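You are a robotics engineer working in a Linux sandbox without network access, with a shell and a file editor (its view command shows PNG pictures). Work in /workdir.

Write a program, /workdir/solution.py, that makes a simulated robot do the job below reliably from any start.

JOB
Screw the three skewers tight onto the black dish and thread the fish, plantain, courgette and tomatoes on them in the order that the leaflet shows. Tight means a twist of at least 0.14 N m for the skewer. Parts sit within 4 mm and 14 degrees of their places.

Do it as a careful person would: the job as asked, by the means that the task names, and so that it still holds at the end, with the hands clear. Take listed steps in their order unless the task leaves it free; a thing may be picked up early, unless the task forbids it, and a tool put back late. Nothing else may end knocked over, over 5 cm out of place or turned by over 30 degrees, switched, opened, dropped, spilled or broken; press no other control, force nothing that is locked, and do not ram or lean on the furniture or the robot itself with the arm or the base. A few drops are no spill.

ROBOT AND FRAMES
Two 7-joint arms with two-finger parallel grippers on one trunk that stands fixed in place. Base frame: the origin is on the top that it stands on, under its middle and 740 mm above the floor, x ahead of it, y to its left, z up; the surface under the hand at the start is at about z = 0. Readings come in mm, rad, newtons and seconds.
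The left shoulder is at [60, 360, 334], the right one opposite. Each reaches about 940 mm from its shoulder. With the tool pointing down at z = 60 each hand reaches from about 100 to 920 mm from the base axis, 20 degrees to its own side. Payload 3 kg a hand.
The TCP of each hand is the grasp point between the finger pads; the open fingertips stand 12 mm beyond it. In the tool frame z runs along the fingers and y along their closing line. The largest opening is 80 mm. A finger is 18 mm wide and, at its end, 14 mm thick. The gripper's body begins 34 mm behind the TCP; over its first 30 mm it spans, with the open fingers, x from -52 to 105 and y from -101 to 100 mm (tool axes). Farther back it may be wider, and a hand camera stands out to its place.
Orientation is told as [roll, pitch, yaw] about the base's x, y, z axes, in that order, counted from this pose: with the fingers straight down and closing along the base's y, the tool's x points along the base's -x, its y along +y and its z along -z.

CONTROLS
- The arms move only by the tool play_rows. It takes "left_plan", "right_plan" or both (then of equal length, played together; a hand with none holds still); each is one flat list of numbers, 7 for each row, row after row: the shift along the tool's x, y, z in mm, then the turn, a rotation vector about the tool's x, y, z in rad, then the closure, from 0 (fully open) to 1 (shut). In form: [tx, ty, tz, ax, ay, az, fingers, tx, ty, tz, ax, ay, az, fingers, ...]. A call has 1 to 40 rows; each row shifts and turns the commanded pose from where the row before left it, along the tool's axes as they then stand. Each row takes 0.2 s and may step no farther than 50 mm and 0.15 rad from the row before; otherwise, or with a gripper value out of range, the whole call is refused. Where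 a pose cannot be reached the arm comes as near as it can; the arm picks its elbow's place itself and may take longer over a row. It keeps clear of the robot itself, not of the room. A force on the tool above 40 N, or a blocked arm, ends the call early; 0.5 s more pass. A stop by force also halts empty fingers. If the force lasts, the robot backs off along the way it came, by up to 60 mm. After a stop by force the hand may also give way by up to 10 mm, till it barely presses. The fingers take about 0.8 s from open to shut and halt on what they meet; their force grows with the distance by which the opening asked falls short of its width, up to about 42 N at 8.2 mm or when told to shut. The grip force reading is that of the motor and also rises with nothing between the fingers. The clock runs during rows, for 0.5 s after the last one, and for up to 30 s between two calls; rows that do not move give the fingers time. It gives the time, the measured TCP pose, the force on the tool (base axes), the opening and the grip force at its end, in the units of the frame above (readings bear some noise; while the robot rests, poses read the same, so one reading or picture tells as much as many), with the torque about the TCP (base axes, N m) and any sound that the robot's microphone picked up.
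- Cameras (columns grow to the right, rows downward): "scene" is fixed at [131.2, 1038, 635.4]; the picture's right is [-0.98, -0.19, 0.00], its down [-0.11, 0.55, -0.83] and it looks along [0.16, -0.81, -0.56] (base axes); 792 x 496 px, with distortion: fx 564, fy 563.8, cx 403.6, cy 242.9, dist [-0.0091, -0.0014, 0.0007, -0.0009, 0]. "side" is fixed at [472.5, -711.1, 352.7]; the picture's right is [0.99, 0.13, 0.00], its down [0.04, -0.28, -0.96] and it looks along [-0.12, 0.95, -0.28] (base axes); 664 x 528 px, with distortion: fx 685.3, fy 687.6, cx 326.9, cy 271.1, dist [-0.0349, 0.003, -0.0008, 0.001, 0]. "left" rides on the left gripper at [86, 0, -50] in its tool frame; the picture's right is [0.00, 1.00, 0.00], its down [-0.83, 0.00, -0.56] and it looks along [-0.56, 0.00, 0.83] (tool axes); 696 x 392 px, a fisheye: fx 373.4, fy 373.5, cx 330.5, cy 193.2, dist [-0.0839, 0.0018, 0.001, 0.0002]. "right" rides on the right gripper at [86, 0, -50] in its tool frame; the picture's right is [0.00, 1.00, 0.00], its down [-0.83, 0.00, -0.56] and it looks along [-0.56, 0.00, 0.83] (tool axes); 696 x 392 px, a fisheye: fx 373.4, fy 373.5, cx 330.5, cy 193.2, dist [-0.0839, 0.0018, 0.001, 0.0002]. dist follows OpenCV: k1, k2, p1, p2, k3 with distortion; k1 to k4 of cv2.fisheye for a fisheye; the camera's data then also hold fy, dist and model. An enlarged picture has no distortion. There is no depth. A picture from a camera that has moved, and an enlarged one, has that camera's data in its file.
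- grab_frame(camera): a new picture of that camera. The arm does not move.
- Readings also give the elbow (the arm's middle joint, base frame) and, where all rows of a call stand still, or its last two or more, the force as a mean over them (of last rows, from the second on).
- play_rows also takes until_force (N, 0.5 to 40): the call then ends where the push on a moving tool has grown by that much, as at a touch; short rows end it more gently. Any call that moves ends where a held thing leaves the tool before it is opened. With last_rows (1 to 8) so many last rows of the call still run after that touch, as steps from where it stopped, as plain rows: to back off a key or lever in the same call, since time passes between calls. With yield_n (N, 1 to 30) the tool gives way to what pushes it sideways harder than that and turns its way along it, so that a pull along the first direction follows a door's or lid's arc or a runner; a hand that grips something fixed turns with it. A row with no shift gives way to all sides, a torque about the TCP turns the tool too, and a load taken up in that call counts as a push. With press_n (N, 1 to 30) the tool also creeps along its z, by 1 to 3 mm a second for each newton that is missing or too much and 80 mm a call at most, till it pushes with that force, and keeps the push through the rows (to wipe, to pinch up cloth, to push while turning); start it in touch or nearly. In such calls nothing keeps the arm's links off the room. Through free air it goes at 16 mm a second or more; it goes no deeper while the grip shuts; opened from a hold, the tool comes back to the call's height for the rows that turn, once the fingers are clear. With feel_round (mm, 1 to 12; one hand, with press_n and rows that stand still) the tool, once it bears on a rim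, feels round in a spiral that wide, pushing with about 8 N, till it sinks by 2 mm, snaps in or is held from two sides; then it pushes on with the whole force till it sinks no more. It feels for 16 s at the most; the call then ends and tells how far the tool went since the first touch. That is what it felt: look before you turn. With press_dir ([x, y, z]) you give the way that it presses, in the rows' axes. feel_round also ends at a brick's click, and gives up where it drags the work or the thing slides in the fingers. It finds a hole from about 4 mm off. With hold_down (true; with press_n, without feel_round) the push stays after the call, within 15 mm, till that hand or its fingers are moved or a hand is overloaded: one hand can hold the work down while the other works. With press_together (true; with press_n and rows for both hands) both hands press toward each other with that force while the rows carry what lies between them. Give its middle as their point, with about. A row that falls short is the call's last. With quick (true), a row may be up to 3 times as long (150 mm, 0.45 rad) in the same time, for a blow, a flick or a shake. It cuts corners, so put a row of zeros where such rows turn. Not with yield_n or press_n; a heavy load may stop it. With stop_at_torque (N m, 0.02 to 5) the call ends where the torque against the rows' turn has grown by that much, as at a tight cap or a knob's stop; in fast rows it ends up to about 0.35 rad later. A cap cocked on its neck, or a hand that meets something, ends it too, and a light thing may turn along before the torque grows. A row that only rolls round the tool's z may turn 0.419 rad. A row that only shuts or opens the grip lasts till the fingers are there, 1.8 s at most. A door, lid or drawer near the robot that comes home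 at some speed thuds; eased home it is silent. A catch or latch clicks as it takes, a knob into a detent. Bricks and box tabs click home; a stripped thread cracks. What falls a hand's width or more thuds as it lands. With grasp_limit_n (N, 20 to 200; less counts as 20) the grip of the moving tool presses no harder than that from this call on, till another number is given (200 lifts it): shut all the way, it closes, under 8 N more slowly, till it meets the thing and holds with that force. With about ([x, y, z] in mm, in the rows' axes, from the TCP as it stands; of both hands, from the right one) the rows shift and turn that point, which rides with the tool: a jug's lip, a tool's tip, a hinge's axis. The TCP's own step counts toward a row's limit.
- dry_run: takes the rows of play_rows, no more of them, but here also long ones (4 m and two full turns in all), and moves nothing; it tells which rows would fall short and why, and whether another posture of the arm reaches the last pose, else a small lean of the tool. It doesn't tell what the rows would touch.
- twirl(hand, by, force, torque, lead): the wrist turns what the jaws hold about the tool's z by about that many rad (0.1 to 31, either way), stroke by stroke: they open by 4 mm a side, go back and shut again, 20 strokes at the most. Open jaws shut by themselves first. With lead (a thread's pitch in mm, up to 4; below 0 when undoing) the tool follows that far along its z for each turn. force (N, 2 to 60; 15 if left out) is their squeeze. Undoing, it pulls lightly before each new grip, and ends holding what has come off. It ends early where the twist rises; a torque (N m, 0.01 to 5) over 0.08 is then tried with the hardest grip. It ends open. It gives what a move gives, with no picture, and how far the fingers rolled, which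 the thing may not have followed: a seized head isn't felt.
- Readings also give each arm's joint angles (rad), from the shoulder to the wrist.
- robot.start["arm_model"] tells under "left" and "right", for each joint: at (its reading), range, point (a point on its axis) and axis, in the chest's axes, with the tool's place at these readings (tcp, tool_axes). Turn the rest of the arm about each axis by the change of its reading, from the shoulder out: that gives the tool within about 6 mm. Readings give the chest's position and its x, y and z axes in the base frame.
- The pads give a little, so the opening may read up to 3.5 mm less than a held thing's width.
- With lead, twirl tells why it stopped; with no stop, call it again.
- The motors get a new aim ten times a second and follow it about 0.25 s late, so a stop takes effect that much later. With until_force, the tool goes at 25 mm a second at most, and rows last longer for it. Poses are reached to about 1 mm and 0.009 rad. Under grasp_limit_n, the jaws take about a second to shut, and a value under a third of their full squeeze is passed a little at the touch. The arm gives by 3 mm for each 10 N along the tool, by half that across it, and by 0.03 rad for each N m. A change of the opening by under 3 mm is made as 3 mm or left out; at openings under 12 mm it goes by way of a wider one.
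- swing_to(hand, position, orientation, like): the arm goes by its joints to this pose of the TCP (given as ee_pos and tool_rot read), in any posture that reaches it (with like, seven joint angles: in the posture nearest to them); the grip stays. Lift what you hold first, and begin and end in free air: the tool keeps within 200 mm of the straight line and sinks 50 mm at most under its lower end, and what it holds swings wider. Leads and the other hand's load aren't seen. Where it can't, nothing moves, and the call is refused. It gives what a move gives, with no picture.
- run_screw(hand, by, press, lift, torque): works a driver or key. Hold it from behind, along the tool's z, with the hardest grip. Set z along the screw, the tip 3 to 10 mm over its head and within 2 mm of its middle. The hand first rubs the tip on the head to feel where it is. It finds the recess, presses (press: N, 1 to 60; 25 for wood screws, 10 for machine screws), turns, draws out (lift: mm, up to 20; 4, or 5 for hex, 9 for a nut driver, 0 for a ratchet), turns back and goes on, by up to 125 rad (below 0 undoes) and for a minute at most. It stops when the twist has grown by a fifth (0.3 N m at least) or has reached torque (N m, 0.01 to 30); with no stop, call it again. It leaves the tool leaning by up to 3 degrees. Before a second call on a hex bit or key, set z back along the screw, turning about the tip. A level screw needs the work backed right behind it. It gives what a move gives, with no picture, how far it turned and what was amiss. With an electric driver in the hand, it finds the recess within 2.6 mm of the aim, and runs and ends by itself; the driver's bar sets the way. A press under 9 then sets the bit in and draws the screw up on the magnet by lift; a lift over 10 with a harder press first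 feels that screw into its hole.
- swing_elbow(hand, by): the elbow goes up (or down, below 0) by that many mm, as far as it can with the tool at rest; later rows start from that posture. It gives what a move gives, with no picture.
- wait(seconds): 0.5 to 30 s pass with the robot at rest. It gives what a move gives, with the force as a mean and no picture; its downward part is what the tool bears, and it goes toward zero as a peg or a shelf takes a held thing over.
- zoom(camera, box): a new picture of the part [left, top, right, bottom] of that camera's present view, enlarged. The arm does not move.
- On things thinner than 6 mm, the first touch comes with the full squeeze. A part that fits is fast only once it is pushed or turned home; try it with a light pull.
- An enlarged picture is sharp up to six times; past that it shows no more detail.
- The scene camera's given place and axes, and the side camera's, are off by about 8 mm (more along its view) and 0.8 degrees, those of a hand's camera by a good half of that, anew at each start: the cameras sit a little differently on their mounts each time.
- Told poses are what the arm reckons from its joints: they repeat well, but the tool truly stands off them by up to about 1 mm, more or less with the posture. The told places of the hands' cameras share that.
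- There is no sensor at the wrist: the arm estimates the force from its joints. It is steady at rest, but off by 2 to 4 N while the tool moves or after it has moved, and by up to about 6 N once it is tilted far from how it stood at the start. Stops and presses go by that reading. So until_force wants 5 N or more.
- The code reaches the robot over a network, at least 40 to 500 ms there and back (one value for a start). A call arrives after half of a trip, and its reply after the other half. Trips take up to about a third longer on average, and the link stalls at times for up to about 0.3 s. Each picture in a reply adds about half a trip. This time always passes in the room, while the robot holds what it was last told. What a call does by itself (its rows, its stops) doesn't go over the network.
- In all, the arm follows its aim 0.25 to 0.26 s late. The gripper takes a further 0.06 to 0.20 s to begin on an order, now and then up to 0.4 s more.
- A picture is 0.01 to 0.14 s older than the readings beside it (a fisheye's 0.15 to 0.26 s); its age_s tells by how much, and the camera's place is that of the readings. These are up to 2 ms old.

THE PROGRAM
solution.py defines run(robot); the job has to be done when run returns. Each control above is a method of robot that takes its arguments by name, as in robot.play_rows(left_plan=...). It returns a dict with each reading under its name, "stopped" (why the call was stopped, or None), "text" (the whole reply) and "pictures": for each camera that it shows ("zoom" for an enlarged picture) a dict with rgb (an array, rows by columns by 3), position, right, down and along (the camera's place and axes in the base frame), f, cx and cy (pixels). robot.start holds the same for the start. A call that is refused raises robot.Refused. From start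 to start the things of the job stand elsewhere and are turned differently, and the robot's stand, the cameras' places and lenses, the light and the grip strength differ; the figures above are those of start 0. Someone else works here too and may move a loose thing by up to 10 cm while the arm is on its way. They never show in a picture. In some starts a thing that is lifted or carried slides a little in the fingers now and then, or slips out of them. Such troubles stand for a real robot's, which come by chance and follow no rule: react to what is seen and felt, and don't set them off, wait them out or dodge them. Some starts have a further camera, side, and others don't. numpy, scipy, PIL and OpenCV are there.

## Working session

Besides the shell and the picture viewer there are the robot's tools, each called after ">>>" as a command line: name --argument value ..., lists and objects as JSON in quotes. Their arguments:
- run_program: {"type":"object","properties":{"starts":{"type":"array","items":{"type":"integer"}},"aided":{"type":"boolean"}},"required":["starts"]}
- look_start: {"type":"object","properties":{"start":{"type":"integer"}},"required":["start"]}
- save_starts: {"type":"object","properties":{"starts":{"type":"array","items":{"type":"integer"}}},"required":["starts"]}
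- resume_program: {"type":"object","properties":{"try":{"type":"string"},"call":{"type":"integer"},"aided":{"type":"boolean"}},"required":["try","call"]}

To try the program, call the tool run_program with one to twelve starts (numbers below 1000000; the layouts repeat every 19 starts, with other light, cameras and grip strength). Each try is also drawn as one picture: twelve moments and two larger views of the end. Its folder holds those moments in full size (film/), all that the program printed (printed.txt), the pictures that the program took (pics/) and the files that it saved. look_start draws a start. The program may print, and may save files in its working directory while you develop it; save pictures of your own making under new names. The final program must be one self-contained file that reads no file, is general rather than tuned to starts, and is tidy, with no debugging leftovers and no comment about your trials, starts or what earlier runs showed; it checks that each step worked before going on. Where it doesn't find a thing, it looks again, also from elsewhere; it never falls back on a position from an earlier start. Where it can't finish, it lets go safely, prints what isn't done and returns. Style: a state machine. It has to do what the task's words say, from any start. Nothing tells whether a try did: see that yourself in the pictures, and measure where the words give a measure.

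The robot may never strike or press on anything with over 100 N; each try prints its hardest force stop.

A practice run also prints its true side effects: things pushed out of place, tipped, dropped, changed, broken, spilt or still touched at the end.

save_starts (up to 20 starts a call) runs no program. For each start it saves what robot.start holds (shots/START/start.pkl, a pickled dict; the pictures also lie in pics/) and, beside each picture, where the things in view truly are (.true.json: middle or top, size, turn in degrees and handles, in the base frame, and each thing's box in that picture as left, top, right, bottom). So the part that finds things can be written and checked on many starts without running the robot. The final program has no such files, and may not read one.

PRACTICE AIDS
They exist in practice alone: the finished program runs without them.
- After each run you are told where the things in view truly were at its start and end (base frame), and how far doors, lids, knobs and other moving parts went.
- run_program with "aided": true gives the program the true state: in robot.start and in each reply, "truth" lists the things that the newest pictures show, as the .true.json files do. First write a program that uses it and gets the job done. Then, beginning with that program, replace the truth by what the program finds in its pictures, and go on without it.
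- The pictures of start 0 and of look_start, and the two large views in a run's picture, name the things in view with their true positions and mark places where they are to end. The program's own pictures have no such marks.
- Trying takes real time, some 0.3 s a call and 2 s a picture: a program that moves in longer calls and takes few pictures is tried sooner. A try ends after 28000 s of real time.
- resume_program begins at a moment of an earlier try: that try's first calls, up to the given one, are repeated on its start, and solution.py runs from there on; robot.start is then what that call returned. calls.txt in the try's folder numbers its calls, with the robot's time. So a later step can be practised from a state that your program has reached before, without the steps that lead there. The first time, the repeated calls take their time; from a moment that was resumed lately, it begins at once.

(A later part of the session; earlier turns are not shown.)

```bash
cd /workdir; cat src/d_things.py src/e_arm.py
```

```text
from c_view import *
from c_colour import *



def ring(radius, z):
    return np.column_stack([radius * np.cos(AROUND), radius * np.sin(AROUND), np.full(len(AROUND), z)])


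def barrel(*levels):
    """A body that is the same upside down, from (radius, z) of its upper half."""
    return np.vstack([ring(radius, side * z) for radius, z in levels for side in (1, -1)])


class Kind:
    """A sort of food. Its hole runs along its own z; skin or a corner marks its own -y."""

    def __init__(self, name, height, body, seed, face=None, corners=0):
        self.name, self.height, self.body = name, height, body
        self.seed, self.face, self.corners = seed, face, corners
        self.reach = np.linalg.norm(body, axis=1).max()


SQUARE = 18.35 - 1.73 * np.cos(4 * AROUND) + 0.2 * np.cos(8 * AROUND)
PENTAGON = 19.6 + 0.65 * np.cos(5 * (AROUND + np.pi / 2))
BALL = [(15.9 * np.cos(a), 17.0 * np.sin(a)) for a in np.linspace(0.07, 0.965, 7)]
FISH = Kind("fish", 25, barrel((SQUARE, 11), (SQUARE - 0.8, 12.5)), "pink", corners=4)
PLANTAIN = Kind("plantain", 21, barrel((PENTAGON, 9.5), (PENTAGON - 1, 10.5)), "slice", PENTAGON - 1.2, 5)
COURGETTE = Kind("courgette", 17, barrel((20.9, 7.5), (20, 8.5)), "pale", 19.8)
TOMATO = Kind("tomato", 28, barrel(*BALL), "tomato")
SKEWER = Kind("skewer", 0, ring(12, -1), "grey")  # seen by the top of its nut
KINDS = (FISH, PLANTAIN, COURGETTE, TOMATO)
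NUT_HEIGHT = 18.5
TEETH = 18  # round a nut
DIMMEST = {FISH: 0.3, SKEWER: 0.6}  # of its brightest part: these two have nearly the black dish's hue


def fit(misfit, start, spread, widths=(4, 3, 2, 1.5, 1, 0.7, 0.7, 0.7)):
    """The numbers, within about their spread of the start, that leave the least misfit."""
    start, spread = np.array(start, float), np.array(spread, float)
    x = start.copy()
    for width in widths:
        errors = misfit(x)
        J = np.column_stack([misfit(x + step) - errors for step in np.diag(spread * 0.02)]) / 0.02
        weighted = J.T / (1 + (errors / width) ** 2) / width**2
        pull = weighted @ errors + (x - start) / spread
        x -= spread * np.linalg.solve(weighted @ J + np.eye(len(x)), pull)
    return x


def agreement(errors):
    """From 0 to 1: the share of the errors that are well under a millimetre."""
    return np.mean(1 / (1 + (errors / 0.8) ** 2))


def disc(size):
    size = int(size) // 2 * 2 + 1
    return cv2.getStructuringElement(cv2.MORPH_ELLIPSE, (size, size))


def patches(mask, thinnest):
    """The labels, areas and middles of a mask's patches, without what is thinner than given."""
    mask = cv2.morphologyEx(mask.astype(np.uint8), cv2.MORPH_OPEN, disc(max(thinnest, 3)))
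    _, labels, stats, middles = cv2.connectedComponentsWithStats(mask)
    return labels, stats[1:, cv2.CC_STAT_AREA], middles[1:]


def solid(mask, slit):
    """A mask without its holes, and without slits as narrow as given."""
    closed = cv2.morphologyEx(mask.astype(np.uint8), cv2.MORPH_CLOSE, np.ones((int(slit) // 2 * 2 + 1,) * 2))
    return ndimage.binary_fill_holes(closed)


def lumps(patch, scale, kind):
    """The middles of the things of this kind that a patch can be, where up to three may touch."""
    thinnest = {SKEWER: 8, TOMATO: 5}.get(kind, 12)
    labels, areas, _ = patches(patch if kind is SKEWER else ndimage.binary_fill_holes(patch), thinnest * scale)
    for label, area in enumerate(areas / scale**2, 1):
        pixels = np.float32(np.argwhere(labels == label)[:, ::-1])
        for count in (n for n in (1, 2, 3) if (190 if n == 1 else 1.3 * kind.reach**2) < area / n < 5 * kind.reach**2):
            rounds = cv2.TERM_CRITERIA_MAX_ITER, 20, 0
            _, nearest, middles = cv2.kmeans(pixels, count, None, rounds, 3, cv2.KMEANS_PP_CENTERS)
            if np.linalg.norm(pixels - middles[nearest[:, 0]], axis=1).max() < (kind.reach + 7) * scale:
                yield from middles
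                break


class Glimpse:
    """What one view shows of a piece: its outline, its cut face and its hole."""

    def __init__(self, view, kind, near, within=9):
        self.view, self.kind, self.sight = view, kind, unit(near - view.eye)
        scale = view.scale(near)
        inside = view.circle(near, kind.reach + within) & view.open
        trusted = cv2.erode(inside.astype(np.uint8), disc(5)) > 0
        if kind in DIMMEST and inside.any():
            light = view.rgb[..., 0] * (view.masks[kind.name] & inside)
            inside &= light > DIMMEST[kind] * np.percentile(light[inside], 95)
        seed = patches(view.masks[kind.seed] & inside, 2.5 * scale)[0] > 0
        labels = patches(view.masks[kind.name] & inside, 1.5 * scale)[0]
        patch = solid(np.isin(labels, labels[seed & (labels > 0)]), 7 * scale)
        self.outline = Outline(view, patch, trusted)
        self.found = patch.sum() > (120 if kind is SKEWER else 250) * scale**2 and len(self.outline.pixels) > 40
        self.face = self.hole = None
        if not self.found:
            return
        if kind in (FISH, TOMATO):
            self.hole = self.find_hole(patch, scale)
        elif kind.face is not None and seed.sum() > 300 * scale**2:
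            self.face = Outline(view, solid(seed, 7 * scale), trusted)

    def find_hole(self, patch, scale):
        red = cv2.GaussianBlur(self.view.rgb[..., 0].astype(np.float32), (0, 0), 0.6 * scale)
        lid = cv2.morphologyEx(red * patch, cv2.MORPH_CLOSE, np.ones((int(11 * scale) // 2 * 2 + 1,) * 2))
        depth = (1 - red / (lid + 1)) * cv2.erode(patch.astype(np.uint8), disc(3 * scale))
        if depth.max() < 0.4:
            return None
        labels = ndimage.label(depth > 0.7 * depth.max())[0]
        pixel = ndimage.center_of_mass(labels == labels.flat[depth.argmax()])[::-1]
        return self.view.axes @ self.view.local_rays(pixel)[0]

    def misfit(self, centre, axes):
        kind, sight = self.kind, self.view.eye - centre
        errors = [self.outline.misfit(kind.body @ axes.T + centre)]
        side = 1 if sight @ axes[:, 2] > 0 else -1
        if self.face:
            errors.append(self.face.misfit(ring(kind.face, side * kind.height / 2) @ axes.T + centre))
        if self.hole is not None:
            mouth = side * (kind.height / 2 - 3) * axes[:, 2]
            errors.append(np.repeat(np.cross(mouth - sight, self.hole) * 0.4, 12))
        return np.concatenate(errors)


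def crossing(lines):
    """The point nearest to some lines, each given by a point and a direction."""
    across = [np.eye(3) - np.outer(way, way) for _, way in lines]
    return np.linalg.solve(sum(across), sum(a @ point for a, (point, _) in zip(across, lines)))


def adjusted(glimpses, centre, axes, shifts, turns=()):
    """The pose that fits best, and how well, given the ways in which it may be shifted and turned and how far."""
    if not all(glimpse.found for glimpse in glimpses):
        return centre, axes, 0.0
    ways = np.array([np.r_[shift, 0, 0, 0] for shift in shifts] + [np.r_[0, 0, 0, way] for way in turns])

    def pose(x):
        change = x @ ways
        return centre + change[:3], from_rotvec(change[3:]) @ axes

    def misfit(x):
        return np.concatenate([glimpse.misfit(*pose(x)) for glimpse in glimpses])

    x = fit(misfit, np.zeros(len(ways)), np.ones(len(ways)))
    return *pose(x), agreement(misfit(x))


def fit_piece(glimpses):
    """A piece's centre and axes from two or more glimpses, and how well they agree."""
    kind = glimpses[0].kind
    middle = crossing([(g.view.eye, g.view.axes @ g.outline.facing[:, 2]) for g in glimpses])
    spins = np.arange(4) * np.pi / 2 / kind.corners if kind.corners else [0]
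    tilts = [(0, 0)] + [(tilt, way) for tilt in (0.45, 1.0, np.pi / 2) for way in AROUND[::4]]
    trials = [turn("z", way) @ turn("y", tilt) @ turn("z", spin) for tilt, way in tilts for spin in spins]
    trials.sort(key=lambda axes: sum(np.log1p((g.misfit(middle, axes) / 2) ** 2).sum() for g in glimpses))
    fits = [adjusted(glimpses, middle, axes, 5 * np.eye(3), 0.3 * np.eye(3)) for axes in trials[:4]]
    centre, axes, quality = max(fits, key=lambda found: found[2])
    return centre, axes if axes[2, 2] > 0 else axes @ turn("y", np.pi), quality


def rod_showing(view, nuts, ways):
    """For each guess of a nut's middle and its rod's way: how much of the rod shows as a thin grey stripe."""
    points = nuts[:, None] + ways[:, None] * np.linspace(24, 128, 14)[:, None]
    aside = np.cross(ways, nuts - view.eye)
    aside = 5.5 * aside[:, None] / np.linalg.norm(aside, axis=1)[:, None, None]
    colours = np.log(cv2.GaussianBlur(view.rgb.astype(np.float32), (0, 0), 1) + 10) * view.open[..., None]
    left, middle, right = (
        cv2.remap(colours, np.float32(view.pixels(points + side * aside)).reshape(len(nuts), -1, 2), None, 1)
        for side in (-1, 0, 1)
    )
    stripe = np.clip(((middle - left) * (middle - right)).sum(axis=2), 0, None) ** 0.5
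    metal = view.sample(view.masks["metal"], points).reshape(stripe.shape)
    return (np.tanh(stripe / 0.3) * (0.3 + 0.7 * metal)).mean(axis=1)


def fit_lying(views, nut):
    """The pose of a skewer that lies with its nut near a point, and how well its rod shows there."""
    random = np.random.default_rng(0)
    guesses = random.normal([*nut, 0, -0.05], [2, 2, 2, 9, 0.15], (12000, 5))
    for _ in range(7):
        yaw, pitch = guesses[:, 3:].T
        ways = np.column_stack([np.cos(yaw) * np.cos(pitch), np.sin(yaw) * np.cos(pitch), np.sin(pitch)])
        showing = np.array([rod_showing(view, guesses[:, :3], ways) for view in views])
        best = np.argsort(((guesses[:, :3] - nut) ** 2).sum(axis=1) / 800 - showing.mean(axis=0))[:20]
        found, quality = guesses[best[0]], showing[:, best[0]].min()
        guesses = np.repeat(guesses[best], 60, axis=0) + random.normal(0, [0.6, 0.6, 0.6, 0.006, 0.012], (1200, 5))
    axes = turn("z", found[3]) @ turn("y", np.pi / 2 - found[4])
    return found[:3] + NUT_HEIGHT / 2 * axes[:, 2], axes, quality


def fit_skewer(glimpses):
    """The pose of a skewer that stands or lies, and how well the glimpses agree."""
    nut = crossing([(g.view.eye, g.sight) for g in glimpses])
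    standing = adjusted(glimpses, nut, np.eye(3), 5 * np.eye(3))
    views = [g.view.wide for g in glimpses]
    if standing[2] > 0.55 or rod_showing(views[-1], nut[None], UP[None]) > 0.6:
        return standing
    return fit_lying(views, nut - 6 * UP)  # what shows of a lying nut is its lit upper side


def skin_sides(views, centre, axes):
    """A fish chunk's axes, turned in each way that may bring its skin to its own -y."""
    side = np.array([(x, -16.8, z) for x in np.linspace(-9, 9, 7) for z in np.linspace(-7, 7, 5)])
    unseen = []
    for turned in (axes @ turn("z", angle) for angle in AROUND[::10]):
        facing = [-turned[:, 1] @ unit(view.eye - centre + 17 * turned[:, 1]) for view in views]
        view = views[np.argmax(facing)]
        if max(facing) < 0.2:
            unseen.append(turned)
        elif view.sample(view.masks["flesh"], centre + side @ turned.T).mean() < 0.4:
            return [turned]
    return unseen or [axes]


def knurl(view, near):
    """The phases of a nut's teeth, in each sixth of some circles round its rim."""
    centre = adjusted([Glimpse(view, SKEWER, near)], near, np.eye(3), 2 * np.eye(3)[:2])[0]
    angles = np.linspace(0, 2 * np.pi, 10 * TEETH, endpoint=False)
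    rim = np.column_stack([np.cos(angles), np.sin(angles), 0 * angles])
    u, v = view.pixels([centre - UP + radius * rim for radius in np.linspace(11, 12.6, 9)]).T
    light = ndimage.map_coordinates(view.rgb[..., 1].astype(float), [v, u], order=1).reshape(9, -1)
    return np.angle((light * np.exp(1j * TEETH * angles)).reshape(9, 6, -1).sum(axis=2))
from d_things import *

CAMERA = np.array([86.0, 0.0, -50.0])
CAMERA_SIGHT = unit([-0.56, 0.0, 0.83])
HAND_BOXES = [
    [(-21, -102, -46), (21, 102, -34)],  # palm
    [(-32, -103, -105), (32, 103, -44)],  # body
    [(-53, -45, -95), (-28, 45, -50)],  # box behind the body
    [(69, -14, -73), (106, 14, -34)],  # camera
    [(25, -6, -98), (75, 6, -60)],  # camera stalk
    [(-52, -52, -275), (52, 52, -105)],  # wrist
]
CORNERS = np.array(list(itertools.product((0, 1), repeat=3)))


class Trouble(Exception):
    """A step did not go as it should."""


def finger_boxes(opening):
    """The low and high corners of the fingers' parts, in the tool's frame."""
    inner = opening / 2
    one = np.array([[(-9.5, inner, -12), (9.5, inner + 14.5, 12)], [(-11, inner, -34), (11, inner + 27, -8)]])
    return np.r_[one, np.sort(one * [1, -1, 1], axis=1)]


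def hand_boxes(opening):
    return np.r_[finger_boxes(opening), HAND_BOXES]


def corners(boxes):
    return boxes[:, :1] + CORNERS * (boxes[:, 1:] - boxes[:, :1])


class Arm:
    """One arm with its gripper and camera."""

    def __init__(self, robot, side):
        self.robot, self.side = robot, side
        self.outward = 1 if side == "left" else -1
        self.joints = Kinematics(robot.start["arm_model"][side], np.array(robot.start["chest position"]))
        self.reading = robot.start
        self.aim = self.pose()
        self.closure = 0.0
        self.settled = False
        self.parked = False
        self.mount = np.zeros(6)
        self.swell = 0.0
        self.table = None

    def read(self, name):
        return np.array(self.reading[f"{self.side}_{name}"], float)

    def pose(self):
        return self.read("ee_pos"), Rotation.from_euler("xyz", self.read("tool_rot")).as_matrix() @ TOOL_DOWN

    def call(self, control, **arguments):
        """Runs a control of the robot, and tells why it was stopped, if it was."""
        self.reading = getattr(self.robot, control)(**arguments)
        self.settled = control == "wait"
        if self.reading["stopped"] or control == "twirl" or "press_n" in arguments:
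            self.aim = self.pose()
        return self.reading["stopped"]

    def plan(self, rows):
        return {f"{self.side}_plan": [float(x) for row in rows for x in (*row, self.closure)]}

    def rows_to(self, p, R, step):
        start, axes = self.aim
        turning = rotvec(axes.T @ R)
        count = min(40, int(max(np.linalg.norm(p - start), np.linalg.norm(turning) * 250) / step) + 1)
        stages = [axes @ from_rotvec(turning * i / count) for i in range(count)]
        return [np.r_[(p - start) @ stage, turning] / count for stage in stages]

    def can_pass(self, places):
        """Whether the robot reckons that the hand, turned as it is, gets to these places in turn."""
        p, R = self.aim
        rows = [np.r_[step @ R, 0, 0, 0] for step in np.diff([p, *places], axis=0)]
        return "every row is in reach" in self.robot.dry_run(**self.plan(rows))["text"]

    def feel(self, p, R, step=3, **options):
        """Goes straight toward a pose, and tells why it stopped short, if it did."""
        plan = self.plan(self.rows_to(p, R, step))
        self.aim = np.array(p, float), R
        return self.call("play_rows", **plan, **options)

    def move(self, p, R, step=35):
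        stopped = self.feel(p, R, step)
        if stopped or np.linalg.norm(self.pose()[0] - p) > 6:
            self.aim = self.pose()
            raise Trouble(stopped or "the arm fell short of its aim")

    def nudge(self, shift):
        """Shifts the hand from where it truly stands."""
        self.aim = self.pose()[0], self.aim[1]
        self.move(self.aim[0] + shift, self.aim[1], 10)

    def rise(self, height, step=35):
        p, R = self.aim
        if p[2] < height - 1:
            self.move(np.r_[p[:2], height], R, step)

    def swing(self, p, R, posture):
        """Goes by the joints to a pose; False where the robot knows no way there."""
        orientation = Rotation.from_matrix(R @ TOOL_DOWN).as_euler("xyz")
        try:
            stopped = self.call(
                "swing_to", hand=self.side, position=p.tolist(), orientation=orientation.tolist(), like=posture.tolist()
            )
        except self.robot.Refused:
            return False
        self.parked = False
        if stopped:
            raise Trouble(stopped)
        self.aim = p, R
        return True

    def open(self, opening):
        if abs(self.closure - (1 - opening / 80)) > 0.01:
            self.closure = 1 - opening / 80
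            self.call("play_rows", **self.plan(np.zeros((1, 6))))

    def shut(self, force):
        """Grips, and gives the opening that is left."""
        self.closure = 1.0
        self.call("play_rows", **self.plan(np.zeros((3, 6))), grasp_limit_n=force)
        return float(self.read("opening"))

    def ease_shut(self, widest, narrowest):
        """Closes a little farther each time, till the fingers just press; a large step would squeeze with 20 N."""
        opening = widest
        for _ in range(12):
            self.closure = 1 - opening / 80
            rows = [0, 0, 0, 0, 0, 0, self.closure - 0.06, 0, 0, 0, 0, 0, 0, self.closure]
            self.call("play_rows", **{f"{self.side}_plan": rows})
            force = self.read("gripper_force")
            if 1.2 < force < 9 or opening < narrowest:
                return
            opening += 0.5 if force > 9 else -0.35
        self.open(widest + 5)

    def twirl(self, angle):
        """Spins what the fingers hold; gives how far they rolled, and why they stopped, if they did."""
        stopped = self.call("twirl", hand=self.side, by=angle, force=30, torque=0.2, lead=1.0)
        self.closure = 1 - float(self.read("opening")) / 80
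        return float(re.search(r"fingers rolled: (-?[\d.]+)", self.reading["text"])[1]), stopped

    def picture(self):
        if not self.settled:
            self.call("wait", seconds=0.5)
        picture = self.robot.grab_frame(camera=self.side)["pictures"][self.side]
        if self.table is None:
            self.table = table_colour(picture["rgb"])
        return self.view(picture)

    def enlarged(self, wide, point, radius):
        """A close view round a point that the present wide view shows."""
        height, width = wide.rgb.shape[:2]
        middle = np.clip(wide.pixels(point)[0], 12, [width - 12, height - 12])
        half = max(radius * wide.scale(point), 20)
        extent = np.minimum(half, np.minimum(middle, [width, height] - middle))
        box = [int(x) for x in (*(middle - extent), *(middle + extent))]
        close = self.view(self.robot.zoom(camera=self.side, box=box)["pictures"]["zoom"])
        close.wide = wide
        return close

    def view(self, picture):
        p, R = self.pose()
        view = View(picture, R, self.mount, self.table)
        padded = finger_boxes(self.read("opening")) + [[-3], [3]]
        view.open = ~np.any([view.cover(p + box @ R.T) for box in corners(padded)], axis=0)
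        return view
```

```bash
cd /workdir; cat src/f_scene.py
```

```text
from e_arm import *

WALL = 750.0
BOARD_TOP = 12.0
STUD_SPACING = 73.5
DISH_FLOOR = 6.0
NUT_TOP = 36.5
ROD_LENGTH = 126.5
TIP = NUT_TOP + ROD_LENGTH
GRIP_HEIGHT = ROD_LENGTH - 24
CELL = 4
FLOOR = np.moveaxis(np.mgrid[20:740:CELL, -860:860:CELL], 0, -1).astype(float)


def rounded_box(length, width, radius, z):
    ways = np.linspace(0, 2 * np.pi, 28, endpoint=False) + np.pi / 28
    ways = np.column_stack([np.cos(ways), np.sin(ways)])
    flat = np.sign(ways) * (np.array([length, width]) / 2 - radius) + radius * ways / np.cos(np.pi / 28)
    return np.c_[flat, np.full(28, z)]


def along(outline, spacing):
    """Points all along a closed outline."""
    sides = zip(outline, np.roll(outline, -1, axis=0))
    return np.vstack([np.linspace(a, b, int(np.linalg.norm(b - a) / spacing) + 1, endpoint=False) for a, b in sides])


def balls(points, radius):
    points = np.reshape(points, (-1, 3))
    return np.c_[points, np.full(len(points), radius)]


def column(x, y, top, radius):
    return balls([(x, y, z) for z in np.arange(0, top, radius / 2)], radius)


ROBOT_COLUMNS = np.r_[
    column(60, 360, 420, 66),
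    column(60, -360, 420, 66),
    balls([(60, side * 360, z) for side in (1, -1) for z in (0, 260, 334)], 76),
    column(0, 0, 100, 52),  # the stand between the arms, its plate and its pole
    balls([(x, y, 103) for x in (30, 57) for y in (-16, 16)], 24),
    column(-25, 0, 800, 45),
]


class Thing:
    """A piece of food or a skewer. Its axes are None till it has been seen from near."""

    def __init__(self, kind, centre, axes=None):
        self.kind, self.centre, self.axes = kind, np.array(centre, float), axes
        self.failures = 0

    def breadth(self):
        """A held thing's width between the fingers."""
        return 5 if self.kind is SKEWER else np.ptp(self.kind.body @ self.axes[1])

    def opening(self):
        return max(self.breadth() + 15, 26)

    def depth(self):
        """How far its lowest part lies under its centre."""
        nut = np.r_[ring(12.5, 0), ring(12.5, -NUT_HEIGHT)]
        return -((nut if self.kind is SKEWER else self.kind.body) @ self.axes[2]).min()

    def lies(self):
        return self.axes[2, 2] < 0.7

    def balls(self):
        axes = np.eye(3) if self.axes is None else self.axes
        if self.kind is SKEWER:
            rod = np.outer(np.linspace(0, ROD_LENGTH - 2.5, 32), axes[:, 2])
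            nut = np.r_[ring(8, -4), ring(8, 4 - NUT_HEIGHT)][::4] @ axes.T
            return np.r_[balls(self.centre + rod, 2.5), balls(self.centre + nut, 5)]
        if self.axes is None:
            return balls(self.centre, self.kind.reach + 3)
        return np.r_[balls(self.centre + self.kind.body @ axes.T, 1), balls(self.centre, self.kind.height / 2)]


class Slab:
    """A flat thing of a known shape on the table: its middle and the way of its long side."""

    def __init__(self, x, y, yaw):
        self.numbers = np.array([x, y, yaw])
        self.axes = turn("z", yaw)

    def place(self, points):
        return np.array(points, float) @ self.axes.T + [*self.numbers[:2], 0]

    def covers(self, point):
        return (abs((point - self.place(0 * UP)) @ self.axes)[:2] < np.divide(self.size, 2)).all()

    def outline(self, view, within):
        """The rim of the patch of its colour, as far as that lies near where its rim should."""
        grown, shrunk = (along(rounded_box(*np.add(self.size, 2 * d), 30, 12), 20) for d in (within, -within))
        band = view.cover(self.place(grown)) & ~view.cover(self.place(shrunk))
        labels, areas, _ = patches(view.masks[self.colour], 3)
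        patch = np.isin(labels, 1 + np.flatnonzero(areas > 1000 * view.scale(self.place(0 * UP)) ** 2))
        return Outline(view, ndimage.binary_fill_holes(patch), band & view.open, 240)

    def misfit(self, outline, swell):
        """The swell is how many pixels the patch looks larger all round than it is."""
        errors = np.min([outline.misfit(self.place(body)) for body in self.bodies], axis=0)
        return errors - swell / outline.view.scale(self.place(0 * UP))

    def refitted(self, views, swell, within):
        """The thing as the views show it, and how well they agree on it."""
        outlines = [o for o in (self.outline(view, within) for view in views) if len(o.pixels) > 100]
        if not outlines:
            return self, 0.0

        def misfit(numbers):
            return np.concatenate([type(self)(*numbers).misfit(outline, swell) for outline in outlines])

        numbers = fit(misfit, self.numbers, [8, 8, 0.08])
        return type(self)(*numbers), agreement(misfit(numbers))


class Dish(Slab):
    """The black dish, whose own x points to its tab."""

    colour, size = "black", (235, 120)
    bodies = (
        np.r_[rounded_box(235, 120, 30, 17), rounded_box(229, 117, 27, 0)],
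        np.r_[rounded_box(40, 49, 2, 16), rounded_box(40, 49, 2, 12)] + [121.5, 0, 0],
    )

    def stud(self, index, z):
        return self.place([(index - 1) * STUD_SPACING, 0, z])

    def balls(self):
        rim = np.r_[along(rounded_box(230, 115, 28, 15), 4), along(self.bodies[1][:28], 4) - [0, 0, 2]]
        bottom = [(x, y, DISH_FLOOR - 4) for x in range(-104, 105, 8) for y in range(-48, 49, 8)]
        return np.r_[balls(self.place(rim), 2.5), balls(self.place(bottom), 4)]


class WoodenBoard(Slab):
    colour, size = "orange", (238, 208)
    bodies = (np.r_[rounded_box(*size, 1, BOARD_TOP), rounded_box(*size, 1, 0)],)

    def balls(self):
        top = [(x, y, BOARD_TOP - 2) for x in range(-114, 115, 6) for y in range(-99, 100, 6)]
        return balls(self.place(np.r_[along(rounded_box(235, 205, 1, BOARD_TOP - 2), 3), top]), 1.5)


class BlueBoard(WoodenBoard):
    colour = "blue"


class Post:
    """One of the dish's studs with what stands on it."""

    def __init__(self, index, recipe):
        self.index, self.recipe = index, recipe
        self.has_skewer = self.screwed = self.tight = False
        self.threaded = 0

    def level(self, count):
        """The height of the top of so many pieces."""
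        return NUT_TOP + sum(kind.height for kind in self.recipe[:count])

    def heights(self, kind):
        """The heights at which it has something of this kind's colour."""
        if kind is SKEWER:
            return [25, NUT_TOP] if self.has_skewer else [25]
        tops = [self.level(n + 1) for n in range(self.threaded) if self.recipe[n] is kind]
        return [top - down for top in tops for down in (0, kind.height)]

    def balls(self, dish):
        parts = [balls(dish.stud(self.index, 0) + ring(9, 13)[::4], 5), balls(dish.stud(self.index, 25), 4)]
        if self.has_skewer:
            parts.append(Thing(SKEWER, dish.stud(self.index, NUT_TOP + 4 * (not self.screwed))).balls())
        for n, kind in enumerate(self.recipe[: self.threaded]):
            parts.append(Thing(kind, dish.stud(self.index, self.level(n) + kind.height / 2), dish.axes).balls())
        return np.vstack(parts)


def votes(views, names, z):
    """For each cell of the table, how many views show one of these materials at this height over it."""
    cells = np.c_[FLOOR.reshape(-1, 2), np.full(FLOOR.size // 2, z)]
    total = sum(view.sample(np.any([view.masks[n] for n in names], axis=0) & view.open, cells) * 1 for view in views)
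    return total.reshape(FLOOR.shape[:2])


def largest(cells, thinnest):
    labels, areas, _ = patches(cells, thinnest / CELL)
    return labels == 1 + areas.argmax() if len(areas) else labels > 0


def rectangle(cells):
    """The middle of the smallest rectangle round some cells, and the way of its long side."""
    middle, (length, width), degrees = cv2.minAreaRect(np.float32(FLOOR[cells]))
    return *middle, np.radians(degrees + 90 * (width > length))


class Scene:
    """What is known of the table and the things on it."""

    def __init__(self, recipes):
        self.posts = [Post(index, recipe) for index, recipe in enumerate(recipes)]
        self.dish = None
        self.boards, self.loose, self.unconfirmed = [], [], []
        self.furniture = ROBOT_COLUMNS
        self.table = self.bare = np.zeros(FLOOR.shape[:2], bool)

    def map_table(self, views):
        """Finds the bare table, the boards and the leaflet."""
        self.bare = patches(votes(views, ["table"], 0) > 0, 5)[0] > 0
        self.table = self.hull(largest(self.bare, 20), box=True)
        boards = [self.showing(views, board.colour, BOARD_TOP) for board in (WoodenBoard, BlueBoard)]
        if not all(cells.any() for cells in boards):
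            raise Trouble("a board is not to be seen")
        self.boards = [
            board(*rectangle(cells)).refitted(views, 0, 14)[0] for board, cells in zip((WoodenBoard, BlueBoard), boards)
        ]
        covered = self.table & ~np.any([self.bare, self.showing(views, "black", 15), *map(self.hull, boards)], axis=0)
        covered = ndimage.binary_opening(covered & (FLOOR[..., 0] > 400), np.ones((15, 15)))
        covered = self.hull(largest(covered, 20))
        ramp = np.minimum(np.cumsum(covered, axis=0) * CELL * 2 - CELL, 280)
        leaflet = balls(np.c_[FLOOR[covered], ramp[covered]], 1.5)
        self.furniture = np.vstack([ROBOT_COLUMNS, leaflet, *(board.balls() for board in self.boards)])
        self.table = ndimage.binary_erosion(self.table & ~covered, iterations=4, border_value=1)

    def showing(self, views, name, z):
        """The largest stretch of the table where most views show this material at this height."""
        others = [other for other in ("table", "black", "grey", "blue") if other != name]
        cells = ndimage.binary_fill_holes(votes(views, [name], z) > votes(views, others, z))
        return largest(cells & self.table, 50)

    @staticmethod
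    def hull(cells, box=False):
        """The cells within the convex hull of some cells, or within the smallest rectangle round them."""
        points = np.int32(np.argwhere(cells)[:, ::-1])
        filled = np.zeros(cells.shape, np.uint8)
        if len(points):
            outline = cv2.boxPoints(cv2.minAreaRect(points)).round() if box else cv2.convexHull(points)
            cv2.fillConvexPoly(filled, np.int32(outline), 1)
        return filled > 0

    @staticmethod
    def within(cells, point):
        i, j = np.round((point[:2] - FLOOR[0, 0]) / CELL).astype(int)
        return 0 <= i < cells.shape[0] and 0 <= j < cells.shape[1] and cells[i, j]

    def find_dish(self, views, swell=0.0):
        """The dish as the views show it anywhere on the table, or None."""
        cells = self.showing(views, "black", 15)
        if cells.sum() * CELL**2 < 15000:
            return None
        *middle, yaw = rectangle(cells)
        guesses = [Dish(*(middle - 9 * turn("z", a)[:2, 0]), a) for a in (yaw, yaw + np.pi)]
        if self.dish:
            guesses = [max(guesses, key=lambda guess: guess.axes[:, 0] @ self.dish.axes[:, 0])]
        return max((guess.refitted(views, swell, 28) for guess in guesses), key=lambda found: found[1])[0]

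    def sightings(self, view, kind):
        """Where a wide view shows patches of the colour and size of a loose thing of this kind."""
        taken = [self.dish.stud(post.index, z) for post in self.posts for z in post.heights(kind)]
        if kind is PLANTAIN:
            view = self.without_wood(view)
        labels, _, middles = patches(view.masks[kind.seed] & view.open, 3)
        places = []
        for label, (box, middle) in enumerate(zip(ndimage.find_objects(labels), middles), 1):
            roughly = view.at_height(middle, 25)[0]
            for pixel in lumps(np.pad(labels[box] == label, 1), view.scale(roughly), kind):
                place = view.at_height(pixel + [box[1].start - 1, box[0].start - 1], self.ground(roughly) + 18)[0]
                sight = unit(place - view.eye)
                on_post = any(np.linalg.norm(np.cross(point - view.eye, sight)) < kind.reach for point in taken)
                on_robot = (np.linalg.norm(ROBOT_COLUMNS[:, :3] - place, axis=1) < ROBOT_COLUMNS[:, 3]).any()
                whole = view.sample(view.open, place + ring(16, 0)).all()
                if whole and self.within(self.table, place) and not (on_post or on_robot):
                    places.append(place)
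        return places

    def find_things(self, views):
        """Lists the loose things anew: of each kind as many as are still wanted, the most often seen."""
        earlier, self.loose = self.loose, []
        for kind in (SKEWER, *KINDS):
            seen = [(place, view.eye) for view in views for place in self.sightings(view, kind)]
            seen.sort(key=lambda pair: unit(pair[0] - pair[1])[2])
            groups = []
            for place, eye in seen:
                group = next((g for g in groups if np.linalg.norm(g[0] - place) < 25), None)
                groups.append([place]) if group is None else group.append(place)
            doubts = np.reshape([thing.centre for thing in self.unconfirmed if thing.kind is kind], (-1, 3))
            groups.sort(key=lambda group: -len(group) / 3 ** (np.linalg.norm(doubts - group[0], axis=1) < 25).sum())
            self.loose += [Thing(kind, group[0]) for group in groups[: self.wanted(kind)]]
        for thing, old in itertools.product(self.loose, earlier):
            if thing.kind is old.kind and np.linalg.norm((thing.centre - old.centre)[:2]) < 15:
                thing.failures = old.failures

    def wanted(self, kind):
        if kind is SKEWER:
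            return sum(not post.has_skewer for post in self.posts)
        return sum(post.recipe[post.threaded :].count(kind) for post in self.posts)

    def follow(self, view, in_hand=None):
        """Notes where a wide view shows that things have been moved; gives where it shows each."""
        shown = {}
        for kind in (SKEWER, *KINDS):
            things = [thing for thing in self.loose if thing.kind is kind and thing is not in_hand]
            places = self.sightings(view, kind) if things else []
            pairs = sorted(
                (np.linalg.norm(np.cross(thing.centre - place, unit(place - view.eye))), i, j)
                for (i, thing), (j, place) in itertools.product(enumerate(things), enumerate(places))
            )
            taken = []
            for distance, i, j in pairs:
                thing = things[i]
                if thing in shown or j in taken or distance > 140:
                    continue
                if distance > 17:
                    if not view.sample(view.open, thing.centre)[0]:
                        continue
                    thing.centre, thing.axes = places[j], None
                shown[thing] = places[j]
                taken.append(j)
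        return shown

    def ground(self, point):
        """The height of what a thing stands on at a point."""
        return DISH_FLOOR if self.dish.covers(point) else BOARD_TOP * any(board.covers(point) for board in self.boards)

    def resting_pose(self, glimpses):
        """A loose thing's pose, and how well it fits; one that stands nearly level on the ground is put so."""
        kind = glimpses[0].kind
        centre, axes, quality = fit_skewer(glimpses) if kind is SKEWER else fit_piece(glimpses)
        up = axes[:, np.abs(axes[2]).argmax() if kind is FISH else 2]
        if abs(up[2]) < np.cos(np.radians(9)):
            return centre, axes, quality
        level = from_rotvec(np.cross(up, UP) * np.sign(up[2])) @ axes
        height = self.ground(centre) + Thing(kind, centre, level).depth()
        if abs(centre[2] - height) < 5:
            centre[2] = height
        return adjusted(glimpses, centre, level, 3 * np.eye(3)[:2], [0.1 * UP] * (kind.corners > 0))[:2] + (quality,)

    def without_wood(self, view):
        """The view with the wooden board, a shade less green and too large, taken out of the plantain's masks."""
        top = self.boards[0].balls()[:, :3]
        board = ndimage.binary_dilation(view.cover(top), iterations=8)
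        shades = view.ungreen[board & view.masks["orange"]]
        if not len(shades):
            return view
        labels, areas, _ = patches(board & (view.ungreen > np.percentile(shades, 70) - 0.018), 3)
        large = 1 + np.flatnonzero(areas > 1500 * view.scale(top.mean(axis=0)) ** 2)
        wood = np.isin(labels, np.r_[large, labels[[1, -2]].ravel(), labels[:, [1, -2]].ravel()]) & (labels > 0)
        view = copy.copy(view)
        view.masks = {**view.masks, **{name: view.masks[name] & ~wood for name in ("plantain", "slice")}}
        return view

    def glimpse(self, view, thing, near, within):
        """A glimpse of a thing near a point, kept apart from the pieces beside it."""
        beside = [other for other in self.loose if other is not thing and other.kind is not SKEWER]
        view = view.without([other.balls() for other in beside if np.linalg.norm(other.centre - near) < 55])
        return Glimpse(self.without_wood(view) if thing.kind is PLANTAIN else view, thing.kind, near, within)

    def obstacles(self, *without):
        """Everything that a hand must keep off, as balls."""
        parts = [self.furniture] + [thing.balls() for thing in self.loose if thing not in without]
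        if self.dish:
            parts += [self.dish.balls()] + [post.balls(self.dish) for post in self.posts if post not in without]
        return np.vstack(parts)
```

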